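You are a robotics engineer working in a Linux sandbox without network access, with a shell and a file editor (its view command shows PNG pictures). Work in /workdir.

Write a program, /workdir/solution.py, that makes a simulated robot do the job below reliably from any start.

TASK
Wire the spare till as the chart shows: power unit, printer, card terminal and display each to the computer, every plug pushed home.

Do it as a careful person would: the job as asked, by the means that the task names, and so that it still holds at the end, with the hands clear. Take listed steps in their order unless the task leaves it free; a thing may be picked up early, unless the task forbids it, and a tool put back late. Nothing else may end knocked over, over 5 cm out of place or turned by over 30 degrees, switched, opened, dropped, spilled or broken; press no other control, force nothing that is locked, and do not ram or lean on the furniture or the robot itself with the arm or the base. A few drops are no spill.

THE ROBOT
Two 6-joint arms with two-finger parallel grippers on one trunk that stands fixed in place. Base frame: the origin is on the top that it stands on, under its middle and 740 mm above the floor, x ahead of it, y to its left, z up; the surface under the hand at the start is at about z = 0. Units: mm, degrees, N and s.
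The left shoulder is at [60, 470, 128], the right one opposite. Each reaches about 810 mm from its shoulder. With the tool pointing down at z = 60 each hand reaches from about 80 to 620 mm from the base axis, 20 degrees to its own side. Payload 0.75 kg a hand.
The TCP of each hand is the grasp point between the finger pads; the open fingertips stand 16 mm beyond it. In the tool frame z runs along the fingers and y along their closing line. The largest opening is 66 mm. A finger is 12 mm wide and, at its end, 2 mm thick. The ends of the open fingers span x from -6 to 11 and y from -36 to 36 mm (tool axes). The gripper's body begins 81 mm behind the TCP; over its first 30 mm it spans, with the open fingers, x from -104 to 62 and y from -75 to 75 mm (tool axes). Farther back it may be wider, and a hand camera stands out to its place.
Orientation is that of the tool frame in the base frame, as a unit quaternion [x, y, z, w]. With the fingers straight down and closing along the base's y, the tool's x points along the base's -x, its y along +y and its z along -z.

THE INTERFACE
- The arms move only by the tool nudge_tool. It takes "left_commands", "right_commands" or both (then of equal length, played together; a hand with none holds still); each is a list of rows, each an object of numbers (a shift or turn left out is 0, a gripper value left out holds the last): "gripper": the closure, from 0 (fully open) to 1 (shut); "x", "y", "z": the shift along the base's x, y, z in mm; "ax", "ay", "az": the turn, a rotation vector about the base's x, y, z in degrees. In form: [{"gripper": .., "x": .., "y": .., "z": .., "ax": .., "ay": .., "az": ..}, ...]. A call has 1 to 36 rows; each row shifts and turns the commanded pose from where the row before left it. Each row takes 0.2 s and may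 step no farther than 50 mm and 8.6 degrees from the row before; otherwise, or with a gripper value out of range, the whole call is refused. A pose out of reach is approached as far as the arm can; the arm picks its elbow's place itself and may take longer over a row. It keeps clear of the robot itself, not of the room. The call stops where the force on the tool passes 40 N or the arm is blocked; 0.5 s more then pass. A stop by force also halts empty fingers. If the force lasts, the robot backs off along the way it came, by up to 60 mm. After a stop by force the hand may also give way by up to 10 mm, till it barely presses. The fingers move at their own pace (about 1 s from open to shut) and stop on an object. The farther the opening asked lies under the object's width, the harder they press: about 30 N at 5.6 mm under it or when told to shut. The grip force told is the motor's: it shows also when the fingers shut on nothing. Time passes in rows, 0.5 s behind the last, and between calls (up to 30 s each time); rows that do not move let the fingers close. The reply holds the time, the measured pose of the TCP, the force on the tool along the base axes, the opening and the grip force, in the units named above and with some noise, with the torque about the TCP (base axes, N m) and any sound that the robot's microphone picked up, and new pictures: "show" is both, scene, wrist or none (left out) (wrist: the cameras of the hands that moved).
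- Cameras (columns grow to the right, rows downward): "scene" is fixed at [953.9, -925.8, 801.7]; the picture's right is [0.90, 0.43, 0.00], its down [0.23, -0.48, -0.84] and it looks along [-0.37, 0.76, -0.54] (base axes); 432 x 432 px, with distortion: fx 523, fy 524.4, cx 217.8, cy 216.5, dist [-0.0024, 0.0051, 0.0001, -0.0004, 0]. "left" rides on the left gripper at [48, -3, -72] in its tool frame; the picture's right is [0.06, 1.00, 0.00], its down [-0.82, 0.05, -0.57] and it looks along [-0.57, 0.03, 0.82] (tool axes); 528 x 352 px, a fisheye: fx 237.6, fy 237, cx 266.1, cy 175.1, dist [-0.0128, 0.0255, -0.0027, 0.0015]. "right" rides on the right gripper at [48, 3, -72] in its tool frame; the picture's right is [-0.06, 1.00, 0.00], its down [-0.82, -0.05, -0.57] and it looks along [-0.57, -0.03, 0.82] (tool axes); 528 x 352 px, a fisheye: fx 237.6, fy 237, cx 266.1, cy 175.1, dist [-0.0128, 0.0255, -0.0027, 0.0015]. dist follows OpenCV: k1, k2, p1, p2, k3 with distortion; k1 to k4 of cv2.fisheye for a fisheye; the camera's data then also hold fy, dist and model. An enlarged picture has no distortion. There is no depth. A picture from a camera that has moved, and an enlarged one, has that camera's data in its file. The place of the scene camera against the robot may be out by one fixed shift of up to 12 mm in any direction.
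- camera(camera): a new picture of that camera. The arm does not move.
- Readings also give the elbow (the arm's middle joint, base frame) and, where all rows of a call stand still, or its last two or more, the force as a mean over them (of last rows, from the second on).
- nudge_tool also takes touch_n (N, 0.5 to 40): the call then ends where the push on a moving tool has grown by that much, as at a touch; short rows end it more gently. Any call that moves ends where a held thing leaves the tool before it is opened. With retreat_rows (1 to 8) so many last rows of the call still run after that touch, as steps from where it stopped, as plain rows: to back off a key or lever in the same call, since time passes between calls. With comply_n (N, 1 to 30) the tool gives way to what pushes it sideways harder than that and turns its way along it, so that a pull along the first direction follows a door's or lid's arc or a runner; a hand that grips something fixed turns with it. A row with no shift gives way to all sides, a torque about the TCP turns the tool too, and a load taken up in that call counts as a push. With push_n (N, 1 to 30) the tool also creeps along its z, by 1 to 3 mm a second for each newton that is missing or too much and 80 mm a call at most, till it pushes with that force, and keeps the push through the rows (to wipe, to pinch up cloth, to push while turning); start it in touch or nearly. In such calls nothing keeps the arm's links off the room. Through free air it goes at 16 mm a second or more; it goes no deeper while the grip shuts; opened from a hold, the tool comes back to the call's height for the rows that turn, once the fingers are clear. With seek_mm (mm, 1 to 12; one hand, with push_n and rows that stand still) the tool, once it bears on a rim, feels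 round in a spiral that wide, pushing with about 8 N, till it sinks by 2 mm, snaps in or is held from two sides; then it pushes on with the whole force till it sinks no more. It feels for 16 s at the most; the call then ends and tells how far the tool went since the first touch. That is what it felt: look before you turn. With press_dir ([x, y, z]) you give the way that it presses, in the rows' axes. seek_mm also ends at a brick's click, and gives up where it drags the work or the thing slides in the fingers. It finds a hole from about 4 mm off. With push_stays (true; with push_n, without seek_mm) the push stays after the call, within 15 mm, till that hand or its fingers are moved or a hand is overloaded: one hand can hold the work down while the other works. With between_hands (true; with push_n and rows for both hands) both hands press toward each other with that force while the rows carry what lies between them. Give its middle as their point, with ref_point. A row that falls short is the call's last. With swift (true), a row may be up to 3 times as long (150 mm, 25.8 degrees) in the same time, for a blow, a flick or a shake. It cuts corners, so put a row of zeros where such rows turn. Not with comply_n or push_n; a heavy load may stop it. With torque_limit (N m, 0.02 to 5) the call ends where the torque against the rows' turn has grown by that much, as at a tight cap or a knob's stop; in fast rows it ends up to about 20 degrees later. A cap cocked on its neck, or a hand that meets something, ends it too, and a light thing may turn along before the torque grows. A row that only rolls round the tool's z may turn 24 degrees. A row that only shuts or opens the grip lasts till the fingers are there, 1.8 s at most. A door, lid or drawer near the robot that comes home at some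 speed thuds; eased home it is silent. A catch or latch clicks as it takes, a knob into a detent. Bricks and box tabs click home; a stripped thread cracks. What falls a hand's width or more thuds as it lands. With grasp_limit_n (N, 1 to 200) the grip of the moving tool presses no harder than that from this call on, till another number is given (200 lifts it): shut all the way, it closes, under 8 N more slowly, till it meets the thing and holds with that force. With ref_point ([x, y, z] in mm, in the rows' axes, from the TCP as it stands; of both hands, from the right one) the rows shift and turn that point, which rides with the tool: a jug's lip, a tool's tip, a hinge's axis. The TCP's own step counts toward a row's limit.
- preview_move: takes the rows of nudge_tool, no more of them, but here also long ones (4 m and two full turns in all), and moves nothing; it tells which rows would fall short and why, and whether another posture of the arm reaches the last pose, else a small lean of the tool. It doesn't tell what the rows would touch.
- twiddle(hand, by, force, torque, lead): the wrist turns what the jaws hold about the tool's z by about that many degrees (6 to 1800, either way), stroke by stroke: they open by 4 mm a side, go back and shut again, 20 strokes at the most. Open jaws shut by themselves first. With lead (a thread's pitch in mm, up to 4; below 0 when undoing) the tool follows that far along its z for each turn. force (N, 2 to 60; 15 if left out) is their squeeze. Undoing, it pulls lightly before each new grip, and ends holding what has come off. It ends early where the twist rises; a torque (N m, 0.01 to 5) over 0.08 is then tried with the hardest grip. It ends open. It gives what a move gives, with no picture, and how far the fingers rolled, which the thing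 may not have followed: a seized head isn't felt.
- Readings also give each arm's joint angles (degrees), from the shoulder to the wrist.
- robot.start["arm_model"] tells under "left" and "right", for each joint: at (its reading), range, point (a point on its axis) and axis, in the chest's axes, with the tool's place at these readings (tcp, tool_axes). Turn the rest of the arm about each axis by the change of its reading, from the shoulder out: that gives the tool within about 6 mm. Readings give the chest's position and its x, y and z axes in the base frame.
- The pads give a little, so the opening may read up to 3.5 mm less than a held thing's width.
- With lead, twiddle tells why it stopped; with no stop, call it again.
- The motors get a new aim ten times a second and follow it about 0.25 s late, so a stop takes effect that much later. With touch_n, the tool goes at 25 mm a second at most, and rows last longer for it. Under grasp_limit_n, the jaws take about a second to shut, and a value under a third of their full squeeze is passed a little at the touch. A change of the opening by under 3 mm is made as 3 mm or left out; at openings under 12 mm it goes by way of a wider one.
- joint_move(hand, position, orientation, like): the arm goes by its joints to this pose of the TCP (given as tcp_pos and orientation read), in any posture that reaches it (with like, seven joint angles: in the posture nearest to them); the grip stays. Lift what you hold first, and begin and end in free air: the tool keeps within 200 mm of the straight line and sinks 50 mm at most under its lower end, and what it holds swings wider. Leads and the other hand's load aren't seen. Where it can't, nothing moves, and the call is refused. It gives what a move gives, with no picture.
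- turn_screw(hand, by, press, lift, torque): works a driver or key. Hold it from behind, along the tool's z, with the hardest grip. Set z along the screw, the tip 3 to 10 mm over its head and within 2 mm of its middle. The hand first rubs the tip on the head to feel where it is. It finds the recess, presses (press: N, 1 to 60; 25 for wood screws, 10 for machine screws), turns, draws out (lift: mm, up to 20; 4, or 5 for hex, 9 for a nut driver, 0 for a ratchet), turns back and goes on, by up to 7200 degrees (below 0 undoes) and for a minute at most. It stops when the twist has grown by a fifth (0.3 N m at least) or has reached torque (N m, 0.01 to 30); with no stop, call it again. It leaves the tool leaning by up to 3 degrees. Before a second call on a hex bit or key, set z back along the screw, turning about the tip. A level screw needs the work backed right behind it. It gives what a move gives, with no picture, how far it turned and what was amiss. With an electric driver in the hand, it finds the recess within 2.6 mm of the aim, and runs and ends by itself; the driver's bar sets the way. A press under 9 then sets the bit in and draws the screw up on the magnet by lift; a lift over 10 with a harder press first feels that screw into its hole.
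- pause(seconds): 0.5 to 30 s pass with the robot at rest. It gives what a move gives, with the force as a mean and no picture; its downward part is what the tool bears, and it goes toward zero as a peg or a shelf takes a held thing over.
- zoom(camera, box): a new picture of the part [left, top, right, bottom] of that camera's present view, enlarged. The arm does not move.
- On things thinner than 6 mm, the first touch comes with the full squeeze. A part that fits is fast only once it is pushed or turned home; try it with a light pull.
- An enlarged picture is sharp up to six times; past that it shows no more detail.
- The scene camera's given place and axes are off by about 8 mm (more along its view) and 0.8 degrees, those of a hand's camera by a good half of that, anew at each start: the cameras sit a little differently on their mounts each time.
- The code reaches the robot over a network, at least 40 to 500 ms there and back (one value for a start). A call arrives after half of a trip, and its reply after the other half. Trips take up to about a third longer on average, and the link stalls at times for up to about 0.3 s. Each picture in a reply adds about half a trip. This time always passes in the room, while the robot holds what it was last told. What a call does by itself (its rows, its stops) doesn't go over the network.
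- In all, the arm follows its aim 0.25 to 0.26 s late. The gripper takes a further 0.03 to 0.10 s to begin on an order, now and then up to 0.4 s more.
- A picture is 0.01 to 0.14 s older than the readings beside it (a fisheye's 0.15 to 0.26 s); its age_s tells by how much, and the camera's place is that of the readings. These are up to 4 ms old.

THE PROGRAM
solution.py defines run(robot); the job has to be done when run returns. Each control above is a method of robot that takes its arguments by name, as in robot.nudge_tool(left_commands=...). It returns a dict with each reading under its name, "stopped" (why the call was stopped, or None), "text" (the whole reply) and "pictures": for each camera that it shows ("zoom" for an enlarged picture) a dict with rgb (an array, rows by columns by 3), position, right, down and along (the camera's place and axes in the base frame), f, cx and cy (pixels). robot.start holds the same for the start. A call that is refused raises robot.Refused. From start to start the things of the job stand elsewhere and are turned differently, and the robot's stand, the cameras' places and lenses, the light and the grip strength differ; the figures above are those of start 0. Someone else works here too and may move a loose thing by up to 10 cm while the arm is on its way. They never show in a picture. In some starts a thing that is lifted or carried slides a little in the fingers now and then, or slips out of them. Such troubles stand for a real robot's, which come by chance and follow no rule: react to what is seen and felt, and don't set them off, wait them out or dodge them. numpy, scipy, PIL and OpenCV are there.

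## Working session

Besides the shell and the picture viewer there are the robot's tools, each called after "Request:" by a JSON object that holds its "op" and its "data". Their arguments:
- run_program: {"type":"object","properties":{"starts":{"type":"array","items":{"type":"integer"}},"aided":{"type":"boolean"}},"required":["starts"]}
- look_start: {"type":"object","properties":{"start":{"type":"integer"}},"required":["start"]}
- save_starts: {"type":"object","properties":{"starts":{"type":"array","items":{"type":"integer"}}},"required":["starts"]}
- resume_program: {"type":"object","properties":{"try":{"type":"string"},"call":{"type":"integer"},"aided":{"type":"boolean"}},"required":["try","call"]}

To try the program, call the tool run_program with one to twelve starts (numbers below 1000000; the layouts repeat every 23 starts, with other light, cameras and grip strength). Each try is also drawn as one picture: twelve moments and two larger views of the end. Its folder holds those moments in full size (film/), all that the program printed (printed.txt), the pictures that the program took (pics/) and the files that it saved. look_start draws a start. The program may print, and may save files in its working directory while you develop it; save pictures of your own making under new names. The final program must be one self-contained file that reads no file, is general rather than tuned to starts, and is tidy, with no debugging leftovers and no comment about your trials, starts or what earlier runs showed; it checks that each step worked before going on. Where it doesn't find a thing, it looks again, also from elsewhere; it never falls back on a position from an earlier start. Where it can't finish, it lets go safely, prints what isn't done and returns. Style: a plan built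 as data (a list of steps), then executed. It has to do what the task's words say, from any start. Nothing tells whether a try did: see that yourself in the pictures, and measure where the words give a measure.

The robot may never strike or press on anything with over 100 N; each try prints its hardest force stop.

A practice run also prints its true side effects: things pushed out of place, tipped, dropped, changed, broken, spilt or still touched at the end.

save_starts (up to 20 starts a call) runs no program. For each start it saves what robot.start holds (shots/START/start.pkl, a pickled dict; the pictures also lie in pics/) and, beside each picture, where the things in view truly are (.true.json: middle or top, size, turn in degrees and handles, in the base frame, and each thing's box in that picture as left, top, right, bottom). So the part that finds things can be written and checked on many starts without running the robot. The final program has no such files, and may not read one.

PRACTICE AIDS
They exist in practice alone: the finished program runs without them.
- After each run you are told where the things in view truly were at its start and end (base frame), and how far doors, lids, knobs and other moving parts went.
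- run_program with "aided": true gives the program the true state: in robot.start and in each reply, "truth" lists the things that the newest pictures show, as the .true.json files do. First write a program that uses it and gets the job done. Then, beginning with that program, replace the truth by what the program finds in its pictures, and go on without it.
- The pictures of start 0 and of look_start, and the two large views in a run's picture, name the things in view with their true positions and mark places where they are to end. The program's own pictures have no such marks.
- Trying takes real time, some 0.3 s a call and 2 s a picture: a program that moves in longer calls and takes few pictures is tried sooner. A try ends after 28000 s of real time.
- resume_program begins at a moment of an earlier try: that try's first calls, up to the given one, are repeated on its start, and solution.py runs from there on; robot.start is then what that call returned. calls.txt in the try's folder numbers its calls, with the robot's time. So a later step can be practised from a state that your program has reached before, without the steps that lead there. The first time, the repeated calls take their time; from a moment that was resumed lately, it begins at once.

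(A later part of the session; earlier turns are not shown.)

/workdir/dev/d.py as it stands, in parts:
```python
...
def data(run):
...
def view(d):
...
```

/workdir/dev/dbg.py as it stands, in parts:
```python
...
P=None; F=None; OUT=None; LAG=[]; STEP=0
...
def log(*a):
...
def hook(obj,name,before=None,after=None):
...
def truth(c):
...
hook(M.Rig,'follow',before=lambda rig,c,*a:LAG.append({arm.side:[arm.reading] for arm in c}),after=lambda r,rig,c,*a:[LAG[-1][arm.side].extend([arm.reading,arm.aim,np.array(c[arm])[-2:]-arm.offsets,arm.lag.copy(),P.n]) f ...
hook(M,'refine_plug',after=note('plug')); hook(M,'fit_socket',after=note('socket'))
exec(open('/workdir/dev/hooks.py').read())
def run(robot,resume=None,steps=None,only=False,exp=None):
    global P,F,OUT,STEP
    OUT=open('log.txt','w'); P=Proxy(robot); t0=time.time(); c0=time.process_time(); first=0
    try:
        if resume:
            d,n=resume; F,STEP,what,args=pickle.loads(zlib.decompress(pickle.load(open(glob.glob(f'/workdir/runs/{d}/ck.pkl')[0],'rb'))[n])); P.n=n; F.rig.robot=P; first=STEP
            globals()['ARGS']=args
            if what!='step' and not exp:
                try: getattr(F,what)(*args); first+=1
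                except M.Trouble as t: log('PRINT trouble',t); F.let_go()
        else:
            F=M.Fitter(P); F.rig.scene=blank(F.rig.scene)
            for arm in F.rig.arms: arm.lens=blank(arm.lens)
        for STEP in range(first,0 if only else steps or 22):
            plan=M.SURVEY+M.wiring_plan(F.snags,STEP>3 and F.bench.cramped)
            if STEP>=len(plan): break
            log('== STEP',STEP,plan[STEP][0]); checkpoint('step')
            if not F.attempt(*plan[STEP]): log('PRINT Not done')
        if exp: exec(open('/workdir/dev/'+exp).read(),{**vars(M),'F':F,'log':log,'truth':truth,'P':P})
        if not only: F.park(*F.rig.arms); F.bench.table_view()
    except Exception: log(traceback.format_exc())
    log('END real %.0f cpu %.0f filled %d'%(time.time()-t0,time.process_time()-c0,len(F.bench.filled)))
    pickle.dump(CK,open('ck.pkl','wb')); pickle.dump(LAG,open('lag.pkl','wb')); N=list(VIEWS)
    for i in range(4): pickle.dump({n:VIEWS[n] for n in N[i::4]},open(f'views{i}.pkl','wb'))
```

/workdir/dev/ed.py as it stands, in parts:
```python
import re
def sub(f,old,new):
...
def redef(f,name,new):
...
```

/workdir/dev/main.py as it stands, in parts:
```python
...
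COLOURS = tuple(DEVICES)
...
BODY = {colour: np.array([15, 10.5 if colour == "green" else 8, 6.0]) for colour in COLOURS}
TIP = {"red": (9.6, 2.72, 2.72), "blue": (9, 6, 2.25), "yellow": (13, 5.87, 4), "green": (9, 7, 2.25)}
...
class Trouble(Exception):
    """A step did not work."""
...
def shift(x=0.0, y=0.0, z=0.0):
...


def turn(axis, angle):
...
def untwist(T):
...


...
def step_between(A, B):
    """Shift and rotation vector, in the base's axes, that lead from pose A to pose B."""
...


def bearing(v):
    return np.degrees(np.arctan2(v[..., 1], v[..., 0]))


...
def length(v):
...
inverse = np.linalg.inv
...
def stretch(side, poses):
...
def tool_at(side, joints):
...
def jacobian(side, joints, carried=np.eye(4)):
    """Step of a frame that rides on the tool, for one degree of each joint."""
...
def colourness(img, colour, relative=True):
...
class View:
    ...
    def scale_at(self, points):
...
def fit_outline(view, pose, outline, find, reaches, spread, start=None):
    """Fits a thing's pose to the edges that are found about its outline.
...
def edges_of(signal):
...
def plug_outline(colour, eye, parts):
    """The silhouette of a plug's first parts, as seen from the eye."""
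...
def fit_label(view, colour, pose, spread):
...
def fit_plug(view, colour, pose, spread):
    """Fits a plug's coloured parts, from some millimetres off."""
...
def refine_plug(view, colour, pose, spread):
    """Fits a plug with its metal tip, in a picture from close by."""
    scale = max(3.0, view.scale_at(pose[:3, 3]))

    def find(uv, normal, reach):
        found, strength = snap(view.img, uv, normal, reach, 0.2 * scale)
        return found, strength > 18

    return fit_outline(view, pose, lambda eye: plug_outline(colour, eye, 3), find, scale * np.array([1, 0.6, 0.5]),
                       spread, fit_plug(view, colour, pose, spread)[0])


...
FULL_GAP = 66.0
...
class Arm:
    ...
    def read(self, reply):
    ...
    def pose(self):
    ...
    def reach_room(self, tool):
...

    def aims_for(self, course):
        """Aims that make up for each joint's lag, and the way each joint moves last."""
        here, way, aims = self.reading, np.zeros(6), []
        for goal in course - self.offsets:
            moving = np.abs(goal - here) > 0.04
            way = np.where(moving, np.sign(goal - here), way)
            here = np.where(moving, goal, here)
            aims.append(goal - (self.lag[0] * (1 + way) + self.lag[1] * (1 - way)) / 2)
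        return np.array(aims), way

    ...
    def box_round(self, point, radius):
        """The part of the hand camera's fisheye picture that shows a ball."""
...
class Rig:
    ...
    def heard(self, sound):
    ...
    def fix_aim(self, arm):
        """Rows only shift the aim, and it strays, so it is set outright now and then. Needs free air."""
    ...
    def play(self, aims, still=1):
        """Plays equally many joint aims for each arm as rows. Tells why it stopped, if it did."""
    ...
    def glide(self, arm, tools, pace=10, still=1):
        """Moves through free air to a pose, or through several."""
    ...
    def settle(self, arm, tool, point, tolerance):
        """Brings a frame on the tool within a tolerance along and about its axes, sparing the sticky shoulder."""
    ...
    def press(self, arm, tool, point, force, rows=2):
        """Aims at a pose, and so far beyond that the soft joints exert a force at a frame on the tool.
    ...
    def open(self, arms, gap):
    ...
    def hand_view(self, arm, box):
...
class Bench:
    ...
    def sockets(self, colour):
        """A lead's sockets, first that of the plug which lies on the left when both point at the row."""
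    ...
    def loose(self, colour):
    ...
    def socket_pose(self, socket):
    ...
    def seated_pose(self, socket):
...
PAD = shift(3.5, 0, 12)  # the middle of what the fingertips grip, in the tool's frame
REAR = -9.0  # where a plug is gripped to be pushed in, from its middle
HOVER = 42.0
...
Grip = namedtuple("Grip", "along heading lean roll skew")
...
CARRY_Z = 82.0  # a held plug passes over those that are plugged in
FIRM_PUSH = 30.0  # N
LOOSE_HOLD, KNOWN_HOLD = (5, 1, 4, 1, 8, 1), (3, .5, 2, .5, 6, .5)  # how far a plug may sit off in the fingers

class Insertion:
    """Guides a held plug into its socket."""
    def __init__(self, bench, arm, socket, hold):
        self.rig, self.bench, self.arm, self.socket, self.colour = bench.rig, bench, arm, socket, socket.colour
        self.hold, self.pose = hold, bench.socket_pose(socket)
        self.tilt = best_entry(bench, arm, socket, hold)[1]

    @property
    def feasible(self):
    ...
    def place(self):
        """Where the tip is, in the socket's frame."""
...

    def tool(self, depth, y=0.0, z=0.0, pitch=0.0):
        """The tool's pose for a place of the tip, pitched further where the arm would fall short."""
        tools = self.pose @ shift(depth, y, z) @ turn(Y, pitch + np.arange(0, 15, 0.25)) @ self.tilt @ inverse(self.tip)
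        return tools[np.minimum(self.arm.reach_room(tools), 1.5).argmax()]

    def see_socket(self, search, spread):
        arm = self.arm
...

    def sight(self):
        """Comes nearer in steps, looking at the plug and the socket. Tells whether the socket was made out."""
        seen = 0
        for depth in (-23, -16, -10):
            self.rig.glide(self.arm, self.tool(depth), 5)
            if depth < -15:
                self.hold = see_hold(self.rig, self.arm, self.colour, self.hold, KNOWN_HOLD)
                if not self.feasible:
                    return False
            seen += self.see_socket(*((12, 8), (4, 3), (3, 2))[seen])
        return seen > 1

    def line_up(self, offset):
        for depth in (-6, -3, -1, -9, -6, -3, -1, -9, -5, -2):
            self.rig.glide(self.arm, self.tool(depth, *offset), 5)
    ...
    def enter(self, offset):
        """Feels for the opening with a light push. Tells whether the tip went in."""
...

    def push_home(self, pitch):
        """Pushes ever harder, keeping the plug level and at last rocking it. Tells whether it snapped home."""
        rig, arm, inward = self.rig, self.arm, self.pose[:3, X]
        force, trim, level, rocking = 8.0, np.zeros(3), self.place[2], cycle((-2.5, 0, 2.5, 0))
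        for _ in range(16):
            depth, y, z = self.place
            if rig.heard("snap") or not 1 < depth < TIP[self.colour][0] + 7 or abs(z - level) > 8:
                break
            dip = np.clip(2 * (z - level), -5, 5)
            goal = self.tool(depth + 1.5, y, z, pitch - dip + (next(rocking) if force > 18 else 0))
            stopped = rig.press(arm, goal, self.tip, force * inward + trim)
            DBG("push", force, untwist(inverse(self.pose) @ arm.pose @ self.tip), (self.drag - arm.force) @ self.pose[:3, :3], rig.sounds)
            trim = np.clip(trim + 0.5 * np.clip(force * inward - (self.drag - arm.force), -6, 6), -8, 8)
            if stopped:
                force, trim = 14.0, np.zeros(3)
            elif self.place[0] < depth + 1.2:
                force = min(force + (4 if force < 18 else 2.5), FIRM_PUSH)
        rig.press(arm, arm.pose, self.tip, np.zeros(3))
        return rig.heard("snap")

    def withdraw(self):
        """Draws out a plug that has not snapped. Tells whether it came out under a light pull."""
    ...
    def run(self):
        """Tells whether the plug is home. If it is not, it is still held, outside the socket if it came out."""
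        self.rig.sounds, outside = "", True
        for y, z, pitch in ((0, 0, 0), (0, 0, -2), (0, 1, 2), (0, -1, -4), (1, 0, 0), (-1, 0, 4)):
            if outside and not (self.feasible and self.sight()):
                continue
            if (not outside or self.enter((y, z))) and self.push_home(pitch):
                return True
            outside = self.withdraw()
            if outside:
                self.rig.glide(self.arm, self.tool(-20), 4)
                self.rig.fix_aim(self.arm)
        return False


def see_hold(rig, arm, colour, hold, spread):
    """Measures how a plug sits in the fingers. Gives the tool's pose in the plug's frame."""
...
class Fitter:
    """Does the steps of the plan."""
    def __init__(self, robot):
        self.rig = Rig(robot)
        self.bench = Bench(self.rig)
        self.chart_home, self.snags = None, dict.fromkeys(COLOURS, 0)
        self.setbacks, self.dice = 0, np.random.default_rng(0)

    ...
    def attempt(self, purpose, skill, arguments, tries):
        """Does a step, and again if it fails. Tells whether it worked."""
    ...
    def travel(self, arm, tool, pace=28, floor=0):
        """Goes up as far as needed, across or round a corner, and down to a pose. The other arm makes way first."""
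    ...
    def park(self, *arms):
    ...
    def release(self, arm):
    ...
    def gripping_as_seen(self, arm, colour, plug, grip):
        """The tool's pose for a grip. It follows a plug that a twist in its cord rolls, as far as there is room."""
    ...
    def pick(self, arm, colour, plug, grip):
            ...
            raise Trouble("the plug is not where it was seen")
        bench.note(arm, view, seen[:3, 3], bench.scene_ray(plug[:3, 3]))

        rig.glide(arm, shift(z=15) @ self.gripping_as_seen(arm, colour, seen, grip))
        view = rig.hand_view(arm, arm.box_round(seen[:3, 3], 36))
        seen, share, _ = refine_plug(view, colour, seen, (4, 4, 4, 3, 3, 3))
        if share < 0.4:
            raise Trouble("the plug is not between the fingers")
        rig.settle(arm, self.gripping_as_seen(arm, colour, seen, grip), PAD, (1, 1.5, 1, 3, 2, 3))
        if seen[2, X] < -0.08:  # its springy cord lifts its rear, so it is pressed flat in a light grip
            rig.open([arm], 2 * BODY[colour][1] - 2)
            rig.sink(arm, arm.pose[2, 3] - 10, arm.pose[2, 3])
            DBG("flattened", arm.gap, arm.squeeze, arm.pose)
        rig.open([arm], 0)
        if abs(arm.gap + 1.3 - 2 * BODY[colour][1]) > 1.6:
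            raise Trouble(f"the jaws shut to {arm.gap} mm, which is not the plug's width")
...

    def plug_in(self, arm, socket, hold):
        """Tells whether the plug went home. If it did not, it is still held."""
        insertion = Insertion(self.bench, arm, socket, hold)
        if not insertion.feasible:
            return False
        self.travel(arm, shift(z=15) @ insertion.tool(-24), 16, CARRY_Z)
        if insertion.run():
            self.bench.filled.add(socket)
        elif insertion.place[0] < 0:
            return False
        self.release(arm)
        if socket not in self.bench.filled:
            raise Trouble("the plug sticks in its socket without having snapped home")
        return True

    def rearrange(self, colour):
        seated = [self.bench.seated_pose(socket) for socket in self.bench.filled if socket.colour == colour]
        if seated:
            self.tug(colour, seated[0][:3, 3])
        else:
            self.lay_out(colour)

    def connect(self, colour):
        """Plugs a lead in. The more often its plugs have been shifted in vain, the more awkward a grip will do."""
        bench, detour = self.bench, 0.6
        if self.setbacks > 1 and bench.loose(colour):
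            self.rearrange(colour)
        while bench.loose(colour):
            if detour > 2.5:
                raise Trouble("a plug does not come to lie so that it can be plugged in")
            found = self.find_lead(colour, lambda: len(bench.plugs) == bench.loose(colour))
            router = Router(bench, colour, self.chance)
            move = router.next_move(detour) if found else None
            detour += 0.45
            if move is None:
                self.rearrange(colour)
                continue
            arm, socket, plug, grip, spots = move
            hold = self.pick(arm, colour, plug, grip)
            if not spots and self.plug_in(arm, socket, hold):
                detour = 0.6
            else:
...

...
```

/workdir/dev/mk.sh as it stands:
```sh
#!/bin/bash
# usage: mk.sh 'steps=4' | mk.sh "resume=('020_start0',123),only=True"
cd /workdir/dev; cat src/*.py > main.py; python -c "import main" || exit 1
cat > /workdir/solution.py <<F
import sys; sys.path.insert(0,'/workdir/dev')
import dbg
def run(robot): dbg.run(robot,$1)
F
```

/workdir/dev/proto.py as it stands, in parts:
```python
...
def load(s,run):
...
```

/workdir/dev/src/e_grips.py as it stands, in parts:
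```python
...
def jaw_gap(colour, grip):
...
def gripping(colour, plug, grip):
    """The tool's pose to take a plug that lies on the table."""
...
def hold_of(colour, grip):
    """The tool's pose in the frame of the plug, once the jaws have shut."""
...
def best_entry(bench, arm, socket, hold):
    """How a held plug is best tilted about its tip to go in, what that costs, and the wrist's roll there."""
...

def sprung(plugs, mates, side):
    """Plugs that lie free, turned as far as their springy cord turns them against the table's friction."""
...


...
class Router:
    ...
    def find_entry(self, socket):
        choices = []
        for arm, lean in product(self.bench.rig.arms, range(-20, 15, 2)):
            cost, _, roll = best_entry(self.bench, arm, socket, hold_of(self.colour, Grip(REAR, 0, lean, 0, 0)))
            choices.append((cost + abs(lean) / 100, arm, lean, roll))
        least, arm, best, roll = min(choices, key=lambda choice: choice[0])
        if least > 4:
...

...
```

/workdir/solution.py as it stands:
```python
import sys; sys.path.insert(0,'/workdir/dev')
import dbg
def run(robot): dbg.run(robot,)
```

```bash
cd /workdir/dev; cat > e.py <<'E'
from ed import *
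sub('b_vision','''    return fit_outline(view, pose, lambda eye: plug_outline(colour, eye, 3), find, scale * np.array([1, 0.6, 0.5]),
                       spread, fit_plug(view, colour, pose, spread)[0])
''','''    fits = [fit_outline(view, pose, lambda eye: plug_outline(colour, eye, 3), find, scale * np.array([1, 0.6, 0.5]),
                        spread, start) for start in (pose, fit_plug(view, colour, pose, spread)[0])]
    return max(fits, key=lambda fit: fit[1])
''')
E
cp main.py old.py; python e.py; ./mk.sh ''; cat > p1.py <<'E'
from d import *
import old
def pit(T): return -np.degrees(np.arcsin(T[2,0]))
for run,ns in (('038_start28',(613,618,621)),('039_start35',range(676,690)),('038_start25',(716,721,724)),('038_start34',(514,519,522)),('034_start44',(608,613,614)),('034_start33',(726,731,732))):
    D=data(run)
    for n in ns:
        if n not in D['views']: continue
        d=D['views'][n]; v=view(d)
        for kind,a,r in d.get('fits',[]):
            if kind=='plug':
                o=old.refine_plug(v,*a); w=refine_plug(v,*a); print(run,n,a[0],'prior %.1f run %.1f/%.2f old %.1f/%.2f new %.1f/%.2f'%(pit(a[1]),pit(r[0]),r[1],pit(o[0]),o[1],pit(w[0]),w[1]))
E
python p1.py; cat plan.txt | wc -l; ps aux | grep plan.py | wc -l
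```

```text
038_start28 613 yellow prior 0.2 run 0.4/1.00 old 0.4/0.98 new 0.4/0.98
038_start28 618 yellow prior -3.0 run -2.8/0.89 old -2.8/0.95 new -2.8/0.98
038_start28 621 yellow prior -2.1 run -12.6/0.70 old -12.5/0.73 new -1.9/0.89
038_start28 621 yellow prior -2.1 run -12.6/0.75 old -12.6/0.74 new -12.6/0.74
039_start35 681 yellow prior 4.9 run 1.1/0.95 old 1.1/0.96 new 1.1/0.96
039_start35 684 yellow prior -0.2 run -5.3/0.82 old -5.3/0.82 new -5.3/0.82
039_start35 688 yellow prior 0.4 run 9.3/0.94 old 1.8/0.75 new 1.8/0.75
038_start25 716 yellow prior -0.5 run -3.6/0.70 old -2.8/0.75 new -1.3/0.77
038_start25 721 yellow prior -2.5 run 0.5/0.97 old 0.5/0.96 new 0.5/0.97
038_start25 724 yellow prior -1.5 run -1.4/0.96 old -1.3/0.98 new -1.3/0.98
038_start34 514 red prior -0.4 run -0.2/0.87 old -0.2/0.91 new -0.4/0.94
038_start34 519 red prior -2.6 run -5.6/0.80 old -5.6/0.83 new -5.6/0.83
038_start34 522 red prior -2.5 run -2.5/0.80 old -2.6/0.80 new -2.6/0.80
0
4Traceback (most recent call last):
  File "/workdir/dev/p1.py", line 5, in <module>
    D=data(run)
  File "/workdir/dev/d.py", line 9, in data
    return dict(ck=L('ck'),lag=L('lag'),views=dict(sorted(x for i in range(4) for x in L(f'views{i}').items())))
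                   ~^^^^^^
  File "/workdir/dev/d.py", line 8, in <lambda>
    d=sorted(glob.glob(f'/workdir/runs/{run}/'))[-1]; L=lambda f:pickle.load(open(d+f+'.pkl','rb'))
                                                                             ~~~~^^^^^^^^^^^^^^^^^
FileNotFoundError: [Errno 2] No such file or directory: '/workdir/runs/034_start44/ck.pkl'
```

```bash
cd /workdir/dev; grep 'hold\|plugfit' ../runs/039_start35/log.txt | head -6; grep 'hold\|plugfit' ../runs/040_start35/log.txt | head -6; cat pp.py; python pp.py 3 1 039_35:681,684 038_28:621
```

```text
681 t1026 plugfit ([ 473.5 -22.1 36.4 -0. 1.1 -179.5] 0.95 0.70)
681 t1026 hold [-9.9 0.1 1.6 10.2 1. -0.1] gap 15.00 ([439. 130. 36. 179. 91.] [ 476. -25. 38. -180. 87.])
684 t1028 plugfit ([ 467.5 -24. 23. 1. -5.3 -179.5] 0.82 0.60)
684 t1028 hold [-9.7 0.1 2.8 15.3 0.8 0.1] gap 15.00 ([439. 130. 36. 179. 91.] [ 470. -27. 25. -180. 88.])
681 t1025 plugfit ([ 472.4 -22.5 37.9 0.2 4.5 -179.5] 0.90 0.66)
681 t1025 hold [-10. 0.1 0.6 6.7 1.1 -0.2] gap 15.00 ([439. 130. 36. 179. 91.] [ 475. -25. 39. -180. 87.])
684 t1027 plugfit ([ 466.7 -20.8 38. 0.1 3.3 -179.5] 0.90 0.66)
684 t1027 hold [-10. 0.1 0.6 6.7 1. -0.2] gap 15.00 ([439. 130. 36. 179. 91.] [ 469. -24. 39. -180. 88.])
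from d import *
ims=[]
for a in sys.argv[3:]:
    run,ns=a.split(':'); D=data(run.replace('_','_start'))
    for x in ns.split(','):
        lo,hi=map(int,(x.split('-')*2)[:2]); N=[n for n in D['views'] if D['views'][n]['name']!='scene']
        ims+=[pic(D,n) for n in ([max(n for n in N if n<=lo)] if lo==hi else [n for n in N if lo<=n<=hi])]
grid(ims,int(sys.argv[1]),'../v/a.png',float(sys.argv[2]))
```

View /workdir/v/a.png

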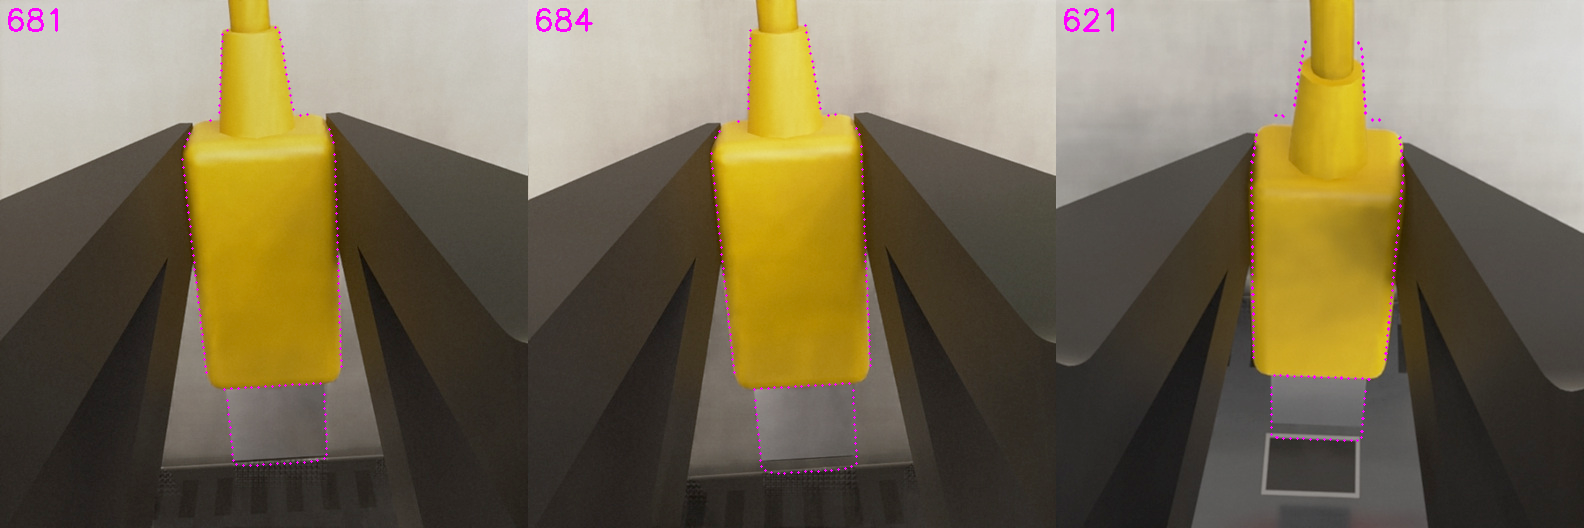

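```bash
cd /workdir/dev; cat > p1.py <<'E'
from d import *
S=[]
for d in sorted(glob.glob('../runs/03[478]*/ck.pkl')):
    run=d.split('/')[2]; D=data(run); ns=[]
    for l in open(d.replace('ck.pkl','log.txt')):
        w=l.split()
        if len(w)<3: continue
        if w[2]=='PICK': ns=[]
        if w[2]=='hold':
            ns.append(int(w[0]))
            if len(ns)==3: S.append((run,[(n,D['views'][n]) for n in ns]))
D=data('039_start35'); S.append(('039_35',[(676,data('038_start35')['views'][676])]+[(n,D['views'][n]) for n in (681,684)]))
pickle.dump(S,open('holds.pkl','wb'))
E
python p1.py; cat > p2.py <<'E'
from d import *
S=pickle.load(open('holds.pkl','rb')); O=[]
def offs(v,c,pose):
    sc=v.scale_at(pose[:3,3]); f=fit_outline(v,pose,lambda eye:plug_outline(c,eye,2),edges_of(colourness(v.img,c,False)),sc*np.array([1.5,.6]),(3,.5,1e-3,1e-3,6,.5))
    return np.r_[untwist(inverse(pose)@f[0])[[0,1,4]],f[1]]
for run,V in S:
    d0=V[0][1]; c=d0['fits'][0][1][0]; p=max((f[2] for f in d0['fits']),key=lambda r:r[1])[0]; rel=inverse(d0['tool'])@p
    o=[offs(view(d),c,d['tool']@rel) for n,d in V]; full=[untwist(inverse(d['tool']@rel)@max((f[2] for f in d['fits']),key=lambda r:r[1])[0])[[0,2,4]] for n,d in V[1:]]
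    O.append((run,V[0][0],c,np.array(o),np.array(full)))
for c in COLOURS:
    A=np.array([o[3] for o in O if o[2]==c]); print(c,len(A),*[np.percentile(A[:,k,j],[5,50,95]) for k in (0,2) for j in (0,2)])
for o in O:
    if np.abs(o[4][:,2]).max()>2 or np.abs(o[3][1:,2]).max()>2 or np.abs(o[3][1:,0]).max()>.5: print(*o[:3],*o[3][:,[0,2,3]].round(1),'full',*o[4].round(1))
E
python p2.py
```

```text
red 28 [-0.06 -0.03  0.  ] [-1.34 -0.5  -0.01] [-0.07 -0.03  0.01] [-1.58 -0.98 -0.25]
blue 28 [0.01 0.05 0.09] [0.03 0.55 1.06] [0.   0.04 0.09] [-0.52  0.14  0.58]
yellow 29 [-0.11 -0.03  0.02] [-2.36 -0.61  0.08] [-0.13 -0.04 -0.  ] [-2.35 -0.68 -0.08]
green 29 [-0.04  0.    0.03] [-1.22 -0.16  0.23] [-0.07 -0.02  0.02] [-3.41 -0.57  0.17]
038_start24 883 green [-0.  -0.7  0.9] [-0.  -3.7  0.9] [-0.  -4.5  1. ] full [-0.   0.3 -1.8] [-0.   0.3 -1.4]
038_start25 716 yellow [0.  0.2 0.9] [0. 0. 1.] [0.  0.  0.9] full [-0.5  1.   3. ] [-0.6  1.1  3.2]
038_start28 613 yellow [ 0.  -0.2  1. ] [-0.  -0.2  0.9] [-0.  -0.2  1. ] full [-0.1  0.1  0.2] [  1.1  -2.4 -10.3]
038_start34 467 red [0.  0.  0.9] [-0.  -0.9  1. ] [-0.  -1.   0.9] full [ 0.2 -0.6 -2.6] [ 0.1 -0.2 -1.1]
038_start34 514 red [-0.1 -0.6  0.9] [-0.  -1.3  1. ] [-0.1 -1.3  0.9] full [ 0.2 -0.5 -3. ] [ 0.2 -0.5 -3. ]
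038_start34 811 green [-0.  -0.2  1. ] [-0.  -4.5  0.9] [-0.  -4.5  0.9] full [-0.   0.3 -2.2] [ 0.   0.1 -3. ]
038_start35 957 green [ 0.  -0.3  0.9] [-0.  -1.3  0.9] [-0.  -1.4  0.8] full [ 0.1 -0.3 -0.6] [ 0.1 -0.4 -2. ]
038_start38 601 yellow [-0.  -0.4  1. ] [-0.1 -0.1  1. ] [-0.  -0.4  1. ] full [ 0.1 -0.2 -0.1] [ 0.2 -0.5 -2.2]
038_start39 356 red [-0.  -0.4  1. ] [-0.  -1.1  0.9] [ 0.  -1.1  1. ] full [ 0.3 -0.6 -2.6] [ 0.3 -0.5 -2.3]
038_start43 473 red [-0.1 -1.6  0.9] [-0.1 -2.   0.9] [-0.1 -2.2  1. ] full [ 0.1 -0.1 -0.9] [-0.1  0.2 -0.2]
038_start45 466 red [-0.  -0.2  1. ] [ 0. -1.  1.] [ 0.  -1.2  1. ] full [ 0.2 -0.4 -2.4] [ 0.1 -0.1 -0.7]
038_start45 685 yellow [-0.1 -2.7  1. ] [-0.1 -2.9  0.9] [-0.1 -2.8  1. ] full [0. 0. 1.] [0.  0.  0.6]
039_35 676 yellow [-0.1 -2.4  1. ] [-0.1 -1.9  0.9] [-0.2 -2.8  0.9] full [ 0.  -0.5 -3.8] [-0.  -0.8 -8.8]
```

```bash
cd /workdir/dev; sed -n 290,400p src/b_vision.py; cat plan.txt | wc -l
```

```text
            if len(members) > 1 and score > best_score:
                best, best_score = (flat(*middle[:2], 0, bearing(along) - 90), members), score
    return best


def find_plugs(view, colour, within):
    """Poses of the plugs of a colour that lie on the table, the clearest first."""
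    half = BODY[colour]
    probes = np.array([(x, y, 0, 1.0) for x in (-11, -5.5, 0, 5.5, 10) for y in (2 - half[1], 0, half[1] - 2)]
                      + [(-x, 0, 0, 1.5) for x in (17, 21, 25, 29)] + [(20, 0, 0, -2), (25, 0, 0, -1)]
                      + [(x, s * y, 0, -0.6) for s in (-1, 1)
                         for x, y in ((-24, 8), (-30, 8), (-7, half[1] + 7), (7, half[1] + 7), (22, 6))])
    probes, weights = probes[:, :3], probes[:, 3] / probes[:, 3].clip(0).sum()
    offsets, yaws = lattice(range(-12, 13, 2), range(-12, 13, 2), [0]), np.arange(0, 360, 10)
    mask = closing(view.coloured(colour), 3)
    soft = cv2.GaussianBlur(np.where(view.hidden, np.float32(0.4), mask), (0, 0), 1.2)
    plugs = []
    for _ in range(5):
        v, u = np.nonzero(mask)
        places = view.at_height(np.stack([u, v], 1), half[2])
        thickness = cv2.distanceTransform(mask, cv2.DIST_L2, 5)[v, u] / view.scale_at(places) * within(places)
        if thickness.max(initial=0) < 4.4:
            break
        middle = places[thickness.argmax()]
        scores = sample(soft, view.project(middle + offsets[:, None, None] + apply(turn(Z, yaws), probes)), 0.4) @ weights
        i, j = np.unravel_index(scores.argmax(), scores.shape)
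        doubt = 500 / length(middle - view.pose[:3, 3])
        pose, _, share = fit_plug(view, colour, flat(*middle + offsets[i], yaws[j]), (8, 8, doubt, doubt, doubt, 15))
        score = sample(soft, view.project(apply(pose, probes)), 0.4) @ weights
        if share > 0.3 and score > 0.5:
            plugs.append((share + score, flat(*view.at_height(view.project(pose[:3, 3]), LYING_Z), yaw_of(pose))))
        mask &= 1 - view.cover([apply(pose, CORNERS * half), middle + 4 * CORNERS])
    return [pose for _, pose in sorted(plugs, key=lambda plug: -plug[0])]


def find_crossings(view, lower, upper):
    """Where a cord of one colour runs over one of another, which shows as a gap in the lower."""
    contours = cv2.findContours(view.coloured(lower), cv2.RETR_EXTERNAL, cv2.CHAIN_APPROX_NONE)[0]
    pieces = [contour[:, 0] for contour in contours if cv2.contourArea(contour) > 60]
    cover, places = cv2.dilate(view.coloured(upper), np.ones((5, 5))), []
    for a, b in combinations([piece for piece in pieces if on_bench(view.at_height(piece[0], CORD_Z))], 2):
        distances, nearest = cKDTree(a).query(b)
        gap = np.linspace(a[nearest[distances.argmin()]], b[distances.argmin()], 12)
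        ends = view.at_height(gap[[0, -1]], CORD_Z)
        if length(ends[1] - ends[0]) < 75 and sample(cover, gap[3:-3], 0).mean() > 0.4:
            places.append(ends.mean(0))
    return np.reshape(places, (-1, 3))


def fit_socket(view, colour, pose, search, spread):
    """Fits a socket's bright rim and its label. Gives the pose and the share of them that was found."""
    scale = view.scale_at(pose[:3, 3])
    light = np.log(view.img.min(2) + 25)
    tint = closing(colourness(view.img, colour), int(3.4 * scale) | 1)
    ground = cv2.morphologyEx(cv2.blur(light, (3, 3)), cv2.MORPH_OPEN, np.ones((int(2.2 * scale) | 1,) * 2))
    ridges = np.clip(cv2.GaussianBlur(light - ground, (0, 0), 0.45 * scale) / 0.3, 0, 1) * (tint < 0.2)
    ridges = np.where(view.hidden, 0.3, ridges).astype(np.float32)
    marked = np.where(view.hidden, 0.5, tint > 0.2).astype(np.float32)
    rim, (label, _, outward) = rim_outline(colour), LABEL_OUTLINE
    steps = np.arange(-search, search + 0.1, 0.6) * scale
    moves = np.stack(np.meshgrid(steps, steps), -1).reshape(-1, 1, 2)
    eye, guesses = view.pose[:3, 3], []
    for nearer in (-search / 2, 0, search / 2):
        T = shift(*nearer * unit(eye - pose[:3, 3])) @ pose
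        score = sum(weight * sample(image, view.project(apply(T, points)) + moves, 0.3).mean(1)
                    for weight, image, points in ((1, ridges, rim[0]), (1, marked, label - 1.5 * outward),
                                                  (-1, marked, label + 1.5 * outward)))
        place = eye + view.rays(view.project(T[:3, 3]) + moves[score.argmax(), 0]) * length(T[:3, 3] - eye)
        guesses.append((score.max(), shift(*place - pose[:3, 3]) @ pose))
    count = rim.shape[1]

    def find(uv, normal, reach):
        found, strength = map(np.concatenate, zip(snap(light, uv[:count], normal[:count], reach, 0.45 * scale, True),
                                                  snap(tint, uv[count:], normal[count:], 1.5 * reach, 0.3 * scale)))
        return found, strength > 0.08

    return fit_outline(view, pose, lambda eye: np.concatenate([rim, LABEL_OUTLINE], 1), find,
                       scale * np.array([1.6, 1, 0.5]), spread, max(guesses, key=lambda guess: guess[0])[1])[:2]


def finger_outline(gap):
    y = gap / 2
    return np.concatenate([piece for s in (-1, 1) for piece in (
        edge([8.81, s * (y + 2.59), 14], [13.52, s * (y + 13.32), -10], [1, 0, 0.5], 12),
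        edge([7.42, s * y, 16], [-0.48, s * y, 16], [0, -s, 0], 8),
        edge([-2.21, s * (y + 0.2), 14], [-12.4, s * (y + 3), -14], [0, -s, 0], 10))], 1)


def fit_mount(mount, shots):
    """Where a hand's camera sits, from the fingers' edges in views at several openings."""
    x = np.zeros(6)
    for reach in (40, 25, 12, 6, 3):
        edges = []
        for view, gap in shots:
            points, along, outward = finger_outline(gap)
            uv, ahead, outside = (view.pixels(apply(inverse(mount @ twist(x)), points + d))
                                  for d in (0, 0.1 * along, 0.1 * outward))
            normal = unit(ahead - uv)[:, ::-1] * [1, -1]
            normal *= np.sign(np.sum(normal * (outside - uv), 1))[:, None]
            found, strength = snap(-np.log(view.img.max(2) + 25), uv, normal, reach, max(1, reach / 10))
            edges.append((view, points, found, normal * (strength > 0.3)[:, None]))

        def misses(x):
            T = inverse(mount @ twist(x))
            return np.concatenate([np.sum((v.pixels(apply(T, p)) - f) * n, 1) for v, p, f, n in edges])

        x = solve(misses, x, (2.2, 2.2, 5.5, .35, .35, .35), max(0.5, reach / 8))
    return mount @ twist(x)


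0
```

```bash
cd /workdir/dev; cat > e.py <<'E'
from ed import *
sub('c_rig','''    def aims_for(self, course):''','''    def swung(self, tool, point):
        """The pose that brings a frame on the tool nearest to its goal without moving the shoulder or the elbow."""
        J = jacobian(self.side, self.joints, point) * [1, 0, 0, 1, 1, 1]
        return tool_at(self.side, self.joints + np.linalg.pinv(J) @ step_between(self.pose @ point, tool @ point))

    def aims_for(self, course):''')
redef('f_job','tool','''
    def tool(self, depth, y=0.0, z=0.0, pitch=0.0):
        """The tool's pose for a place of the tip, pitched further where the elbow would be too straight to steer."""
        tools = self.pose @ shift(depth, y, z) @ turn(Y, pitch + np.arange(0, 15, 0.25)) @ self.tilt @ inverse(self.tip)
        return tools[np.minimum(self.arm.reach_room(tools), np.interp(depth, (-10, 3), (1.5, 9.5))).argmax()]
''')
redef('f_job','sight','''
    def sight(self):
        """Comes nearer in steps, looking at the plug and the socket. Tells whether the socket was made out."""
        seen, holds = 0, [self.hold]
        for depth in (-23, -16, -10):
            self.rig.glide(self.arm, self.tool(depth), 5)
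            if depth < -15:
                holds.append(see_hold(self.rig, self.arm, self.colour, holds[0], KNOWN_HOLD))
                self.hold = medoid(holds)
                if not self.feasible:
                    return False
            seen += self.see_socket(*((12, 8), (4, 3), (3, 2))[seen])
        return seen > 1
''')
sub('a_base','''def bearing(v):''','''def medoid(poses):
    """The pose that agrees best with the others, and the earlier of two."""
    return min(poses, key=lambda pose: round(sum(length(step_between(pose, other)) for other in poses), 3))


def bearing(v):''')
redef('f_job','push_home','''
    def may_push(self, level):
        depth, _, z = self.place
        return not self.rig.heard("snap") and 1 < depth < TIP[self.colour][0] + 7 and abs(z - level) < 8

    def push_steadily(self):
        """Pushes ever harder from the waist and the wrist, since a stretched arm drifts when its elbow is worked."""
        level = self.place[2]
        for force in (8, 12, 16, 19, 22, 25, 28):
            goal = self.arm.swung(self.tool(*self.place + [1, 0, 0]), self.tip)
            if not self.may_push(level) or self.rig.press(self.arm, goal, self.tip, force * self.pose[:3, X]):
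                return
            DBG("push", force, untwist(inverse(self.pose) @ self.arm.pose @ self.tip), (self.drag - self.arm.force) @ self.pose[:3, :3], self.rig.sounds, "steady")

    def push_rocking(self, pitch):
        """Pushes ever harder, keeping the plug level and at last rocking it."""
        arm, inward, level, rocking = self.arm, self.pose[:3, X], self.place[2], cycle((-2.5, 0, 2.5, 0))
        force, trim = 8.0, np.zeros(3)
        for _ in range(16):
            if not self.may_push(level):
                return
            depth, y, z = self.place
            dip = np.clip(2 * (z - level), -5, 5)
            goal = self.tool(depth + 1.5, y, z, pitch - dip + (next(rocking) if force > 18 else 0))
            stopped = self.rig.press(arm, goal, self.tip, force * inward + trim)
            DBG("push", force, untwist(inverse(self.pose) @ arm.pose @ self.tip), (self.drag - arm.force) @ self.pose[:3, :3], self.rig.sounds)
            trim = np.clip(trim + 0.5 * np.clip(force * inward - (self.drag - arm.force), -6, 6), -8, 8)
            if stopped:
                force, trim = 14.0, np.zeros(3)
            elif self.place[0] < depth + 1.2:
                force = min(force + (4 if force < 18 else 2.5), FIRM_PUSH)

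    def push_home(self):
        """Pushes in another way each time. Tells whether the plug snapped home."""
        self.pushes += 1
        if self.pushes % 3 and stretch(self.arm.side, self.arm.pose) > 540:
            self.push_steadily()
        else:
            self.push_rocking(next(self.pitches))
        self.rig.press(self.arm, self.arm.pose, self.tip, np.zeros(3))
        return self.rig.heard("snap")
''')
sub('f_job','''        self.tilt = best_entry(bench, arm, socket, hold)[1]
''','''        self.tilt = best_entry(bench, arm, socket, hold)[1]
        self.drag, self.pushes, self.pitches = arm.force, 0, cycle((0, -2, 2, -4))
''')
sub('f_job','''        self.rig.sounds, outside = "", True
        for y, z, pitch in ((0, 0, 0), (0, 0, -2), (0, 1, 2), (0, -1, -4), (1, 0, 0), (-1, 0, 4)):
''','''        self.rig.sounds, outside = "", self.place[0] < 1
        for offset in ((0, 0), (0, 0), (0, 1), (0, -1), (1, 0), (-1, 0)):
''')
sub('f_job','self.enter((y, z))) and self.push_home(pitch)','self.enter(offset)) and self.push_home()')
redef('f_job','plug_in','''
    def plug_in(self, arm, socket, hold):
        """Tells whether the plug went home. If it did not, it is still held."""
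        insertion = Insertion(self.bench, arm, socket, hold)
        if not insertion.feasible:
            return False
        self.travel(arm, shift(z=15) @ insertion.tool(-24), 16, CARRY_Z)
        return self.insert(insertion)

    def insert(self, insertion):
        self.doubtful.add(insertion.socket)
        home = insertion.run()
        if home or insertion.place[0] > 0:
            self.release(insertion.arm)
            if not home:
                raise Trouble("the plug sticks in its socket without having snapped home")
            self.bench.filled.add(insertion.socket)
        self.doubtful.remove(insertion.socket)
        return home

    def reseat(self, socket):
        """Looks whether a plug has been left in a socket, and pushes it home unless it sits flush."""
        rig, bench, colour = self.rig, self.bench, socket.colour
        _, arm, lean, _ = min(entry_choices(bench, socket), key=lambda choice: choice[0])
        grip = Grip(REAR, 0, lean, 0, 0)
        rig.open([arm], FULL_GAP)
        self.travel(arm, shift(z=HOVER) @ gripping(colour, bench.seated_pose(socket), grip), floor=CARRY_Z)
        rig.play({arm: [arm.aim]})
        view = rig.hand_view(arm, arm.box_round(bench.socket_pose(socket)[:3, 3], 55))
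        seated = fit_label(view, colour, bench.socket_pose(socket), (8, 8, 8, .3, .3, .3))[0] @ shift(-BODY[colour][0])
        plug, _, share = max((fit_plug(view, colour, seated @ shift(-out), (6, 1, 1e-3, 1, 1, 3)) for out in (0, 4, 8)),
                             key=lambda fit: fit[2])
        out = -(inverse(seated) @ plug)[0, 3]
        DBG("reseat", out, share, seated, plug)
        if share < 0.4 or out > TIP[colour][0]:
            self.doubtful.remove(socket)
        elif out < 1.8:
            self.doubtful.remove(socket)
            bench.filled.add(socket)
        else:
            rig.open([arm], jaw_gap(colour, grip))
            rig.settle(arm, self.gripping_as_seen(arm, colour, plug, grip), PAD, GRIP_TOLERANCE)
            rig.open([arm], 0)
            if not self.insert(Insertion(bench, arm, socket, inverse(bench.seated_pose(socket) @ shift(-out)) @ arm.pose)):
                raise Trouble("the plug has come out again")
''')
sub('f_job','PAD, (1, 1.5, 1, 3, 2, 3))','PAD, GRIP_TOLERANCE)')
sub('f_job','''LOOSE_HOLD, KNOWN_HOLD =''','''GRIP_TOLERANCE = (1, 1.5, 1, 3, 2, 3)
LOOSE_HOLD, KNOWN_HOLD =''')
sub('f_job','''        self.setbacks, self.dice = 0, np''','''        self.doubtful = set()  # sockets in which a plug may have been left without a snap
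        self.setbacks, self.dice = 0, np''')
sub('f_job','''        if self.setbacks > 1 and bench.loose(colour):''','''        for socket in self.doubtful & set(bench.sockets(colour)):
            self.reseat(socket)
        if self.setbacks > 1 and bench.loose(colour):''')
sub('e_grips','''        choices = []
        for arm, lean in product(self.bench.rig.arms, range(-20, 15, 2)):
            cost, _, roll = best_entry(self.bench, arm, socket, hold_of(self.colour, Grip(REAR, 0, lean, 0, 0)))
            choices.append((cost + abs(lean) / 100, arm, lean, roll))
''','''        choices = list(entry_choices(self.bench, socket))
''')
sub('e_grips','''def sprung(plugs''','''def entry_choices(bench, socket):
    """For each arm and each lean of its grip: the cost of serving a socket, that arm and lean, and the wrist's roll."""
    for arm, lean in product(bench.rig.arms, range(-20, 15, 2)):
        cost, _, roll = best_entry(bench, arm, socket, hold_of(socket.colour, Grip(REAR, 0, lean, 0, 0)))
        yield cost + abs(lean) / 100, arm, lean, roll


def sprung(plugs''')
E
python e.py; ./mk.sh ''; sleep 240; cat plan.txt | wc -l
```

```text
0
```

```bash
cd /workdir/dev; cat > e.py <<'E'
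from ed import *
sub('f_job','''            if not self.insert(Insertion(bench, arm, socket, inverse(bench.seated_pose(socket) @ shift(-out)) @ arm.pose)):
''','''            insertion = Insertion(bench, arm, socket, inverse(plug) @ arm.pose)
            insertion.pose = plug @ shift(out + BODY[colour][0])
            insertion.pose[:3, :3] = seated[:3, :3]
            if not self.insert(insertion):
''')
E
python e.py; python - <<'E'
s=open('/workdir/dev/dbg.py').read()
s=s.replace("globals()['ARGS']=args","globals()['ARGS']=args; vars(F).setdefault('doubtful',set())")
s=s.replace("pickle.dump(CK,","pickle.dump(WR,open('wr.pkl','wb')); pickle.dump(CK,")
s=s.replace("hook(M,'refine_plug',after=note","WR=[]\nhook(M.Rig,'call',after=lambda r,rig,c,**k:WR.append((P.n,c,r['stopped'],{a.side:(a.reading,a.aim.copy(),np.r_[a.force,r[a.side+'_ft_torque']],a.side+'_commands' in k or k.get('hand')==a.side,k.get('like')) for a in rig.arms})))\nhook(M,'refine_plug',after=note")
open('/workdir/dev/dbg.py','w').write(s)
E
cat > x4.py <<'E'
import dbg
arm,socket,hold=dbg.ARGS; rig=F.rig; bench=F.bench
I=Insertion(bench,arm,socket,hold); F.travel(arm, shift(z=15) @ I.tool(-24), 16, CARRY_Z)
for k in range(4):
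    rig.sounds=''; I.sight(); log('X entered',I.enter((0,0)))
    if k<3: I.withdraw(); rig.glide(arm,I.tool(-20),4); rig.fix_aim(arm)
for f in (8,10): rig.press(arm,arm.swung(I.tool(*I.place+[1,0,0]),I.tip),I.tip,f*I.pose[:3,X]); log('X',I.place)
rig.press(arm,arm.pose,I.tip,np.zeros(3)); F.release(arm); F.park()
for k in range(2):
    F.doubtful.add(socket); bench.filled.discard(socket); log('X reseat',F.attempt('reseat',Fitter.reseat,(socket,),2),socket in bench.filled,truth(socket.colour))
E
./mk.sh "resume=('038_start35',676),only=True,exp='x4.py'"; cat plan.txt | wc -l
```

```text
0
```

Request:
{"op": "resume_program", "data": {"try": "038_start35", "call": 676, "aided": true}}

```text
start 35: the program ran to its end; ended at 1181 s after 129 calls; force stops 2, the hardest at 40 N; side effects: none; picture: runs/043_start35/film.png
truly, at the start (base frame, mm): red lead middle [476.0, 182.0, 3.0]; red plug middle [532.0, 62.0, 6.0], turned -165.0 degrees; red plug middle [486.0, 50.0, 6.0], turned -165.0 degrees; blue lead middle [605.0, 179.0, 3.0]; blue plug middle [627.0, 49.0, 6.0], turned 179.0 degrees; blue plug middle [579.0, 49.0, 6.0], turned 179.0 degrees; yellow lead middle [481.0, -319.0, 3.0]; yellow plug middle [541.0, -199.0, 6.0], turned -16.0 degrees; yellow plug middle [494.0, -186.0, 6.0], turned -16.0 degrees; green lead middle [575.0, -162.0, 3.0]; green plug middle [543.0, -38.0, 6.0], turned 17.0 degrees; green plug middle [497.0, -53.0, 6.0], turned 17.0 degrees; wiring chart middle [154.0, 30.0, 210.0], turned 82.0 degrees
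truly, at the end (base frame, mm): red lead middle [557.0, -245.0, 17.0]; red plug middle [440.0, -360.0, 36.0], turned 90.0 degrees; red plug middle [440.0, -128.0, 35.0], turned 90.0 degrees; blue lead middle [564.0, -160.0, 17.0]; blue plug middle [441.0, -245.0, 36.0], turned 91.0 degrees; blue plug middle [441.0, -76.0, 36.0], turned 90.0 degrees; yellow lead middle [579.0, 67.0, 10.0]; yellow plug middle [439.0, 130.0, 36.0], turned 89.0 degrees; yellow plug middle [466.0, -27.0, 6.0], turned 99.0 degrees; green lead middle [505.0, 462.0, 3.0]; green plug middle [544.0, 333.0, 6.0], turned -159.0 degrees; green plug middle [589.0, 364.0, 6.0], turned -162.0 degrees; wiring chart middle [129.0, -8.0, 210.0], turned 90.0 degrees
```

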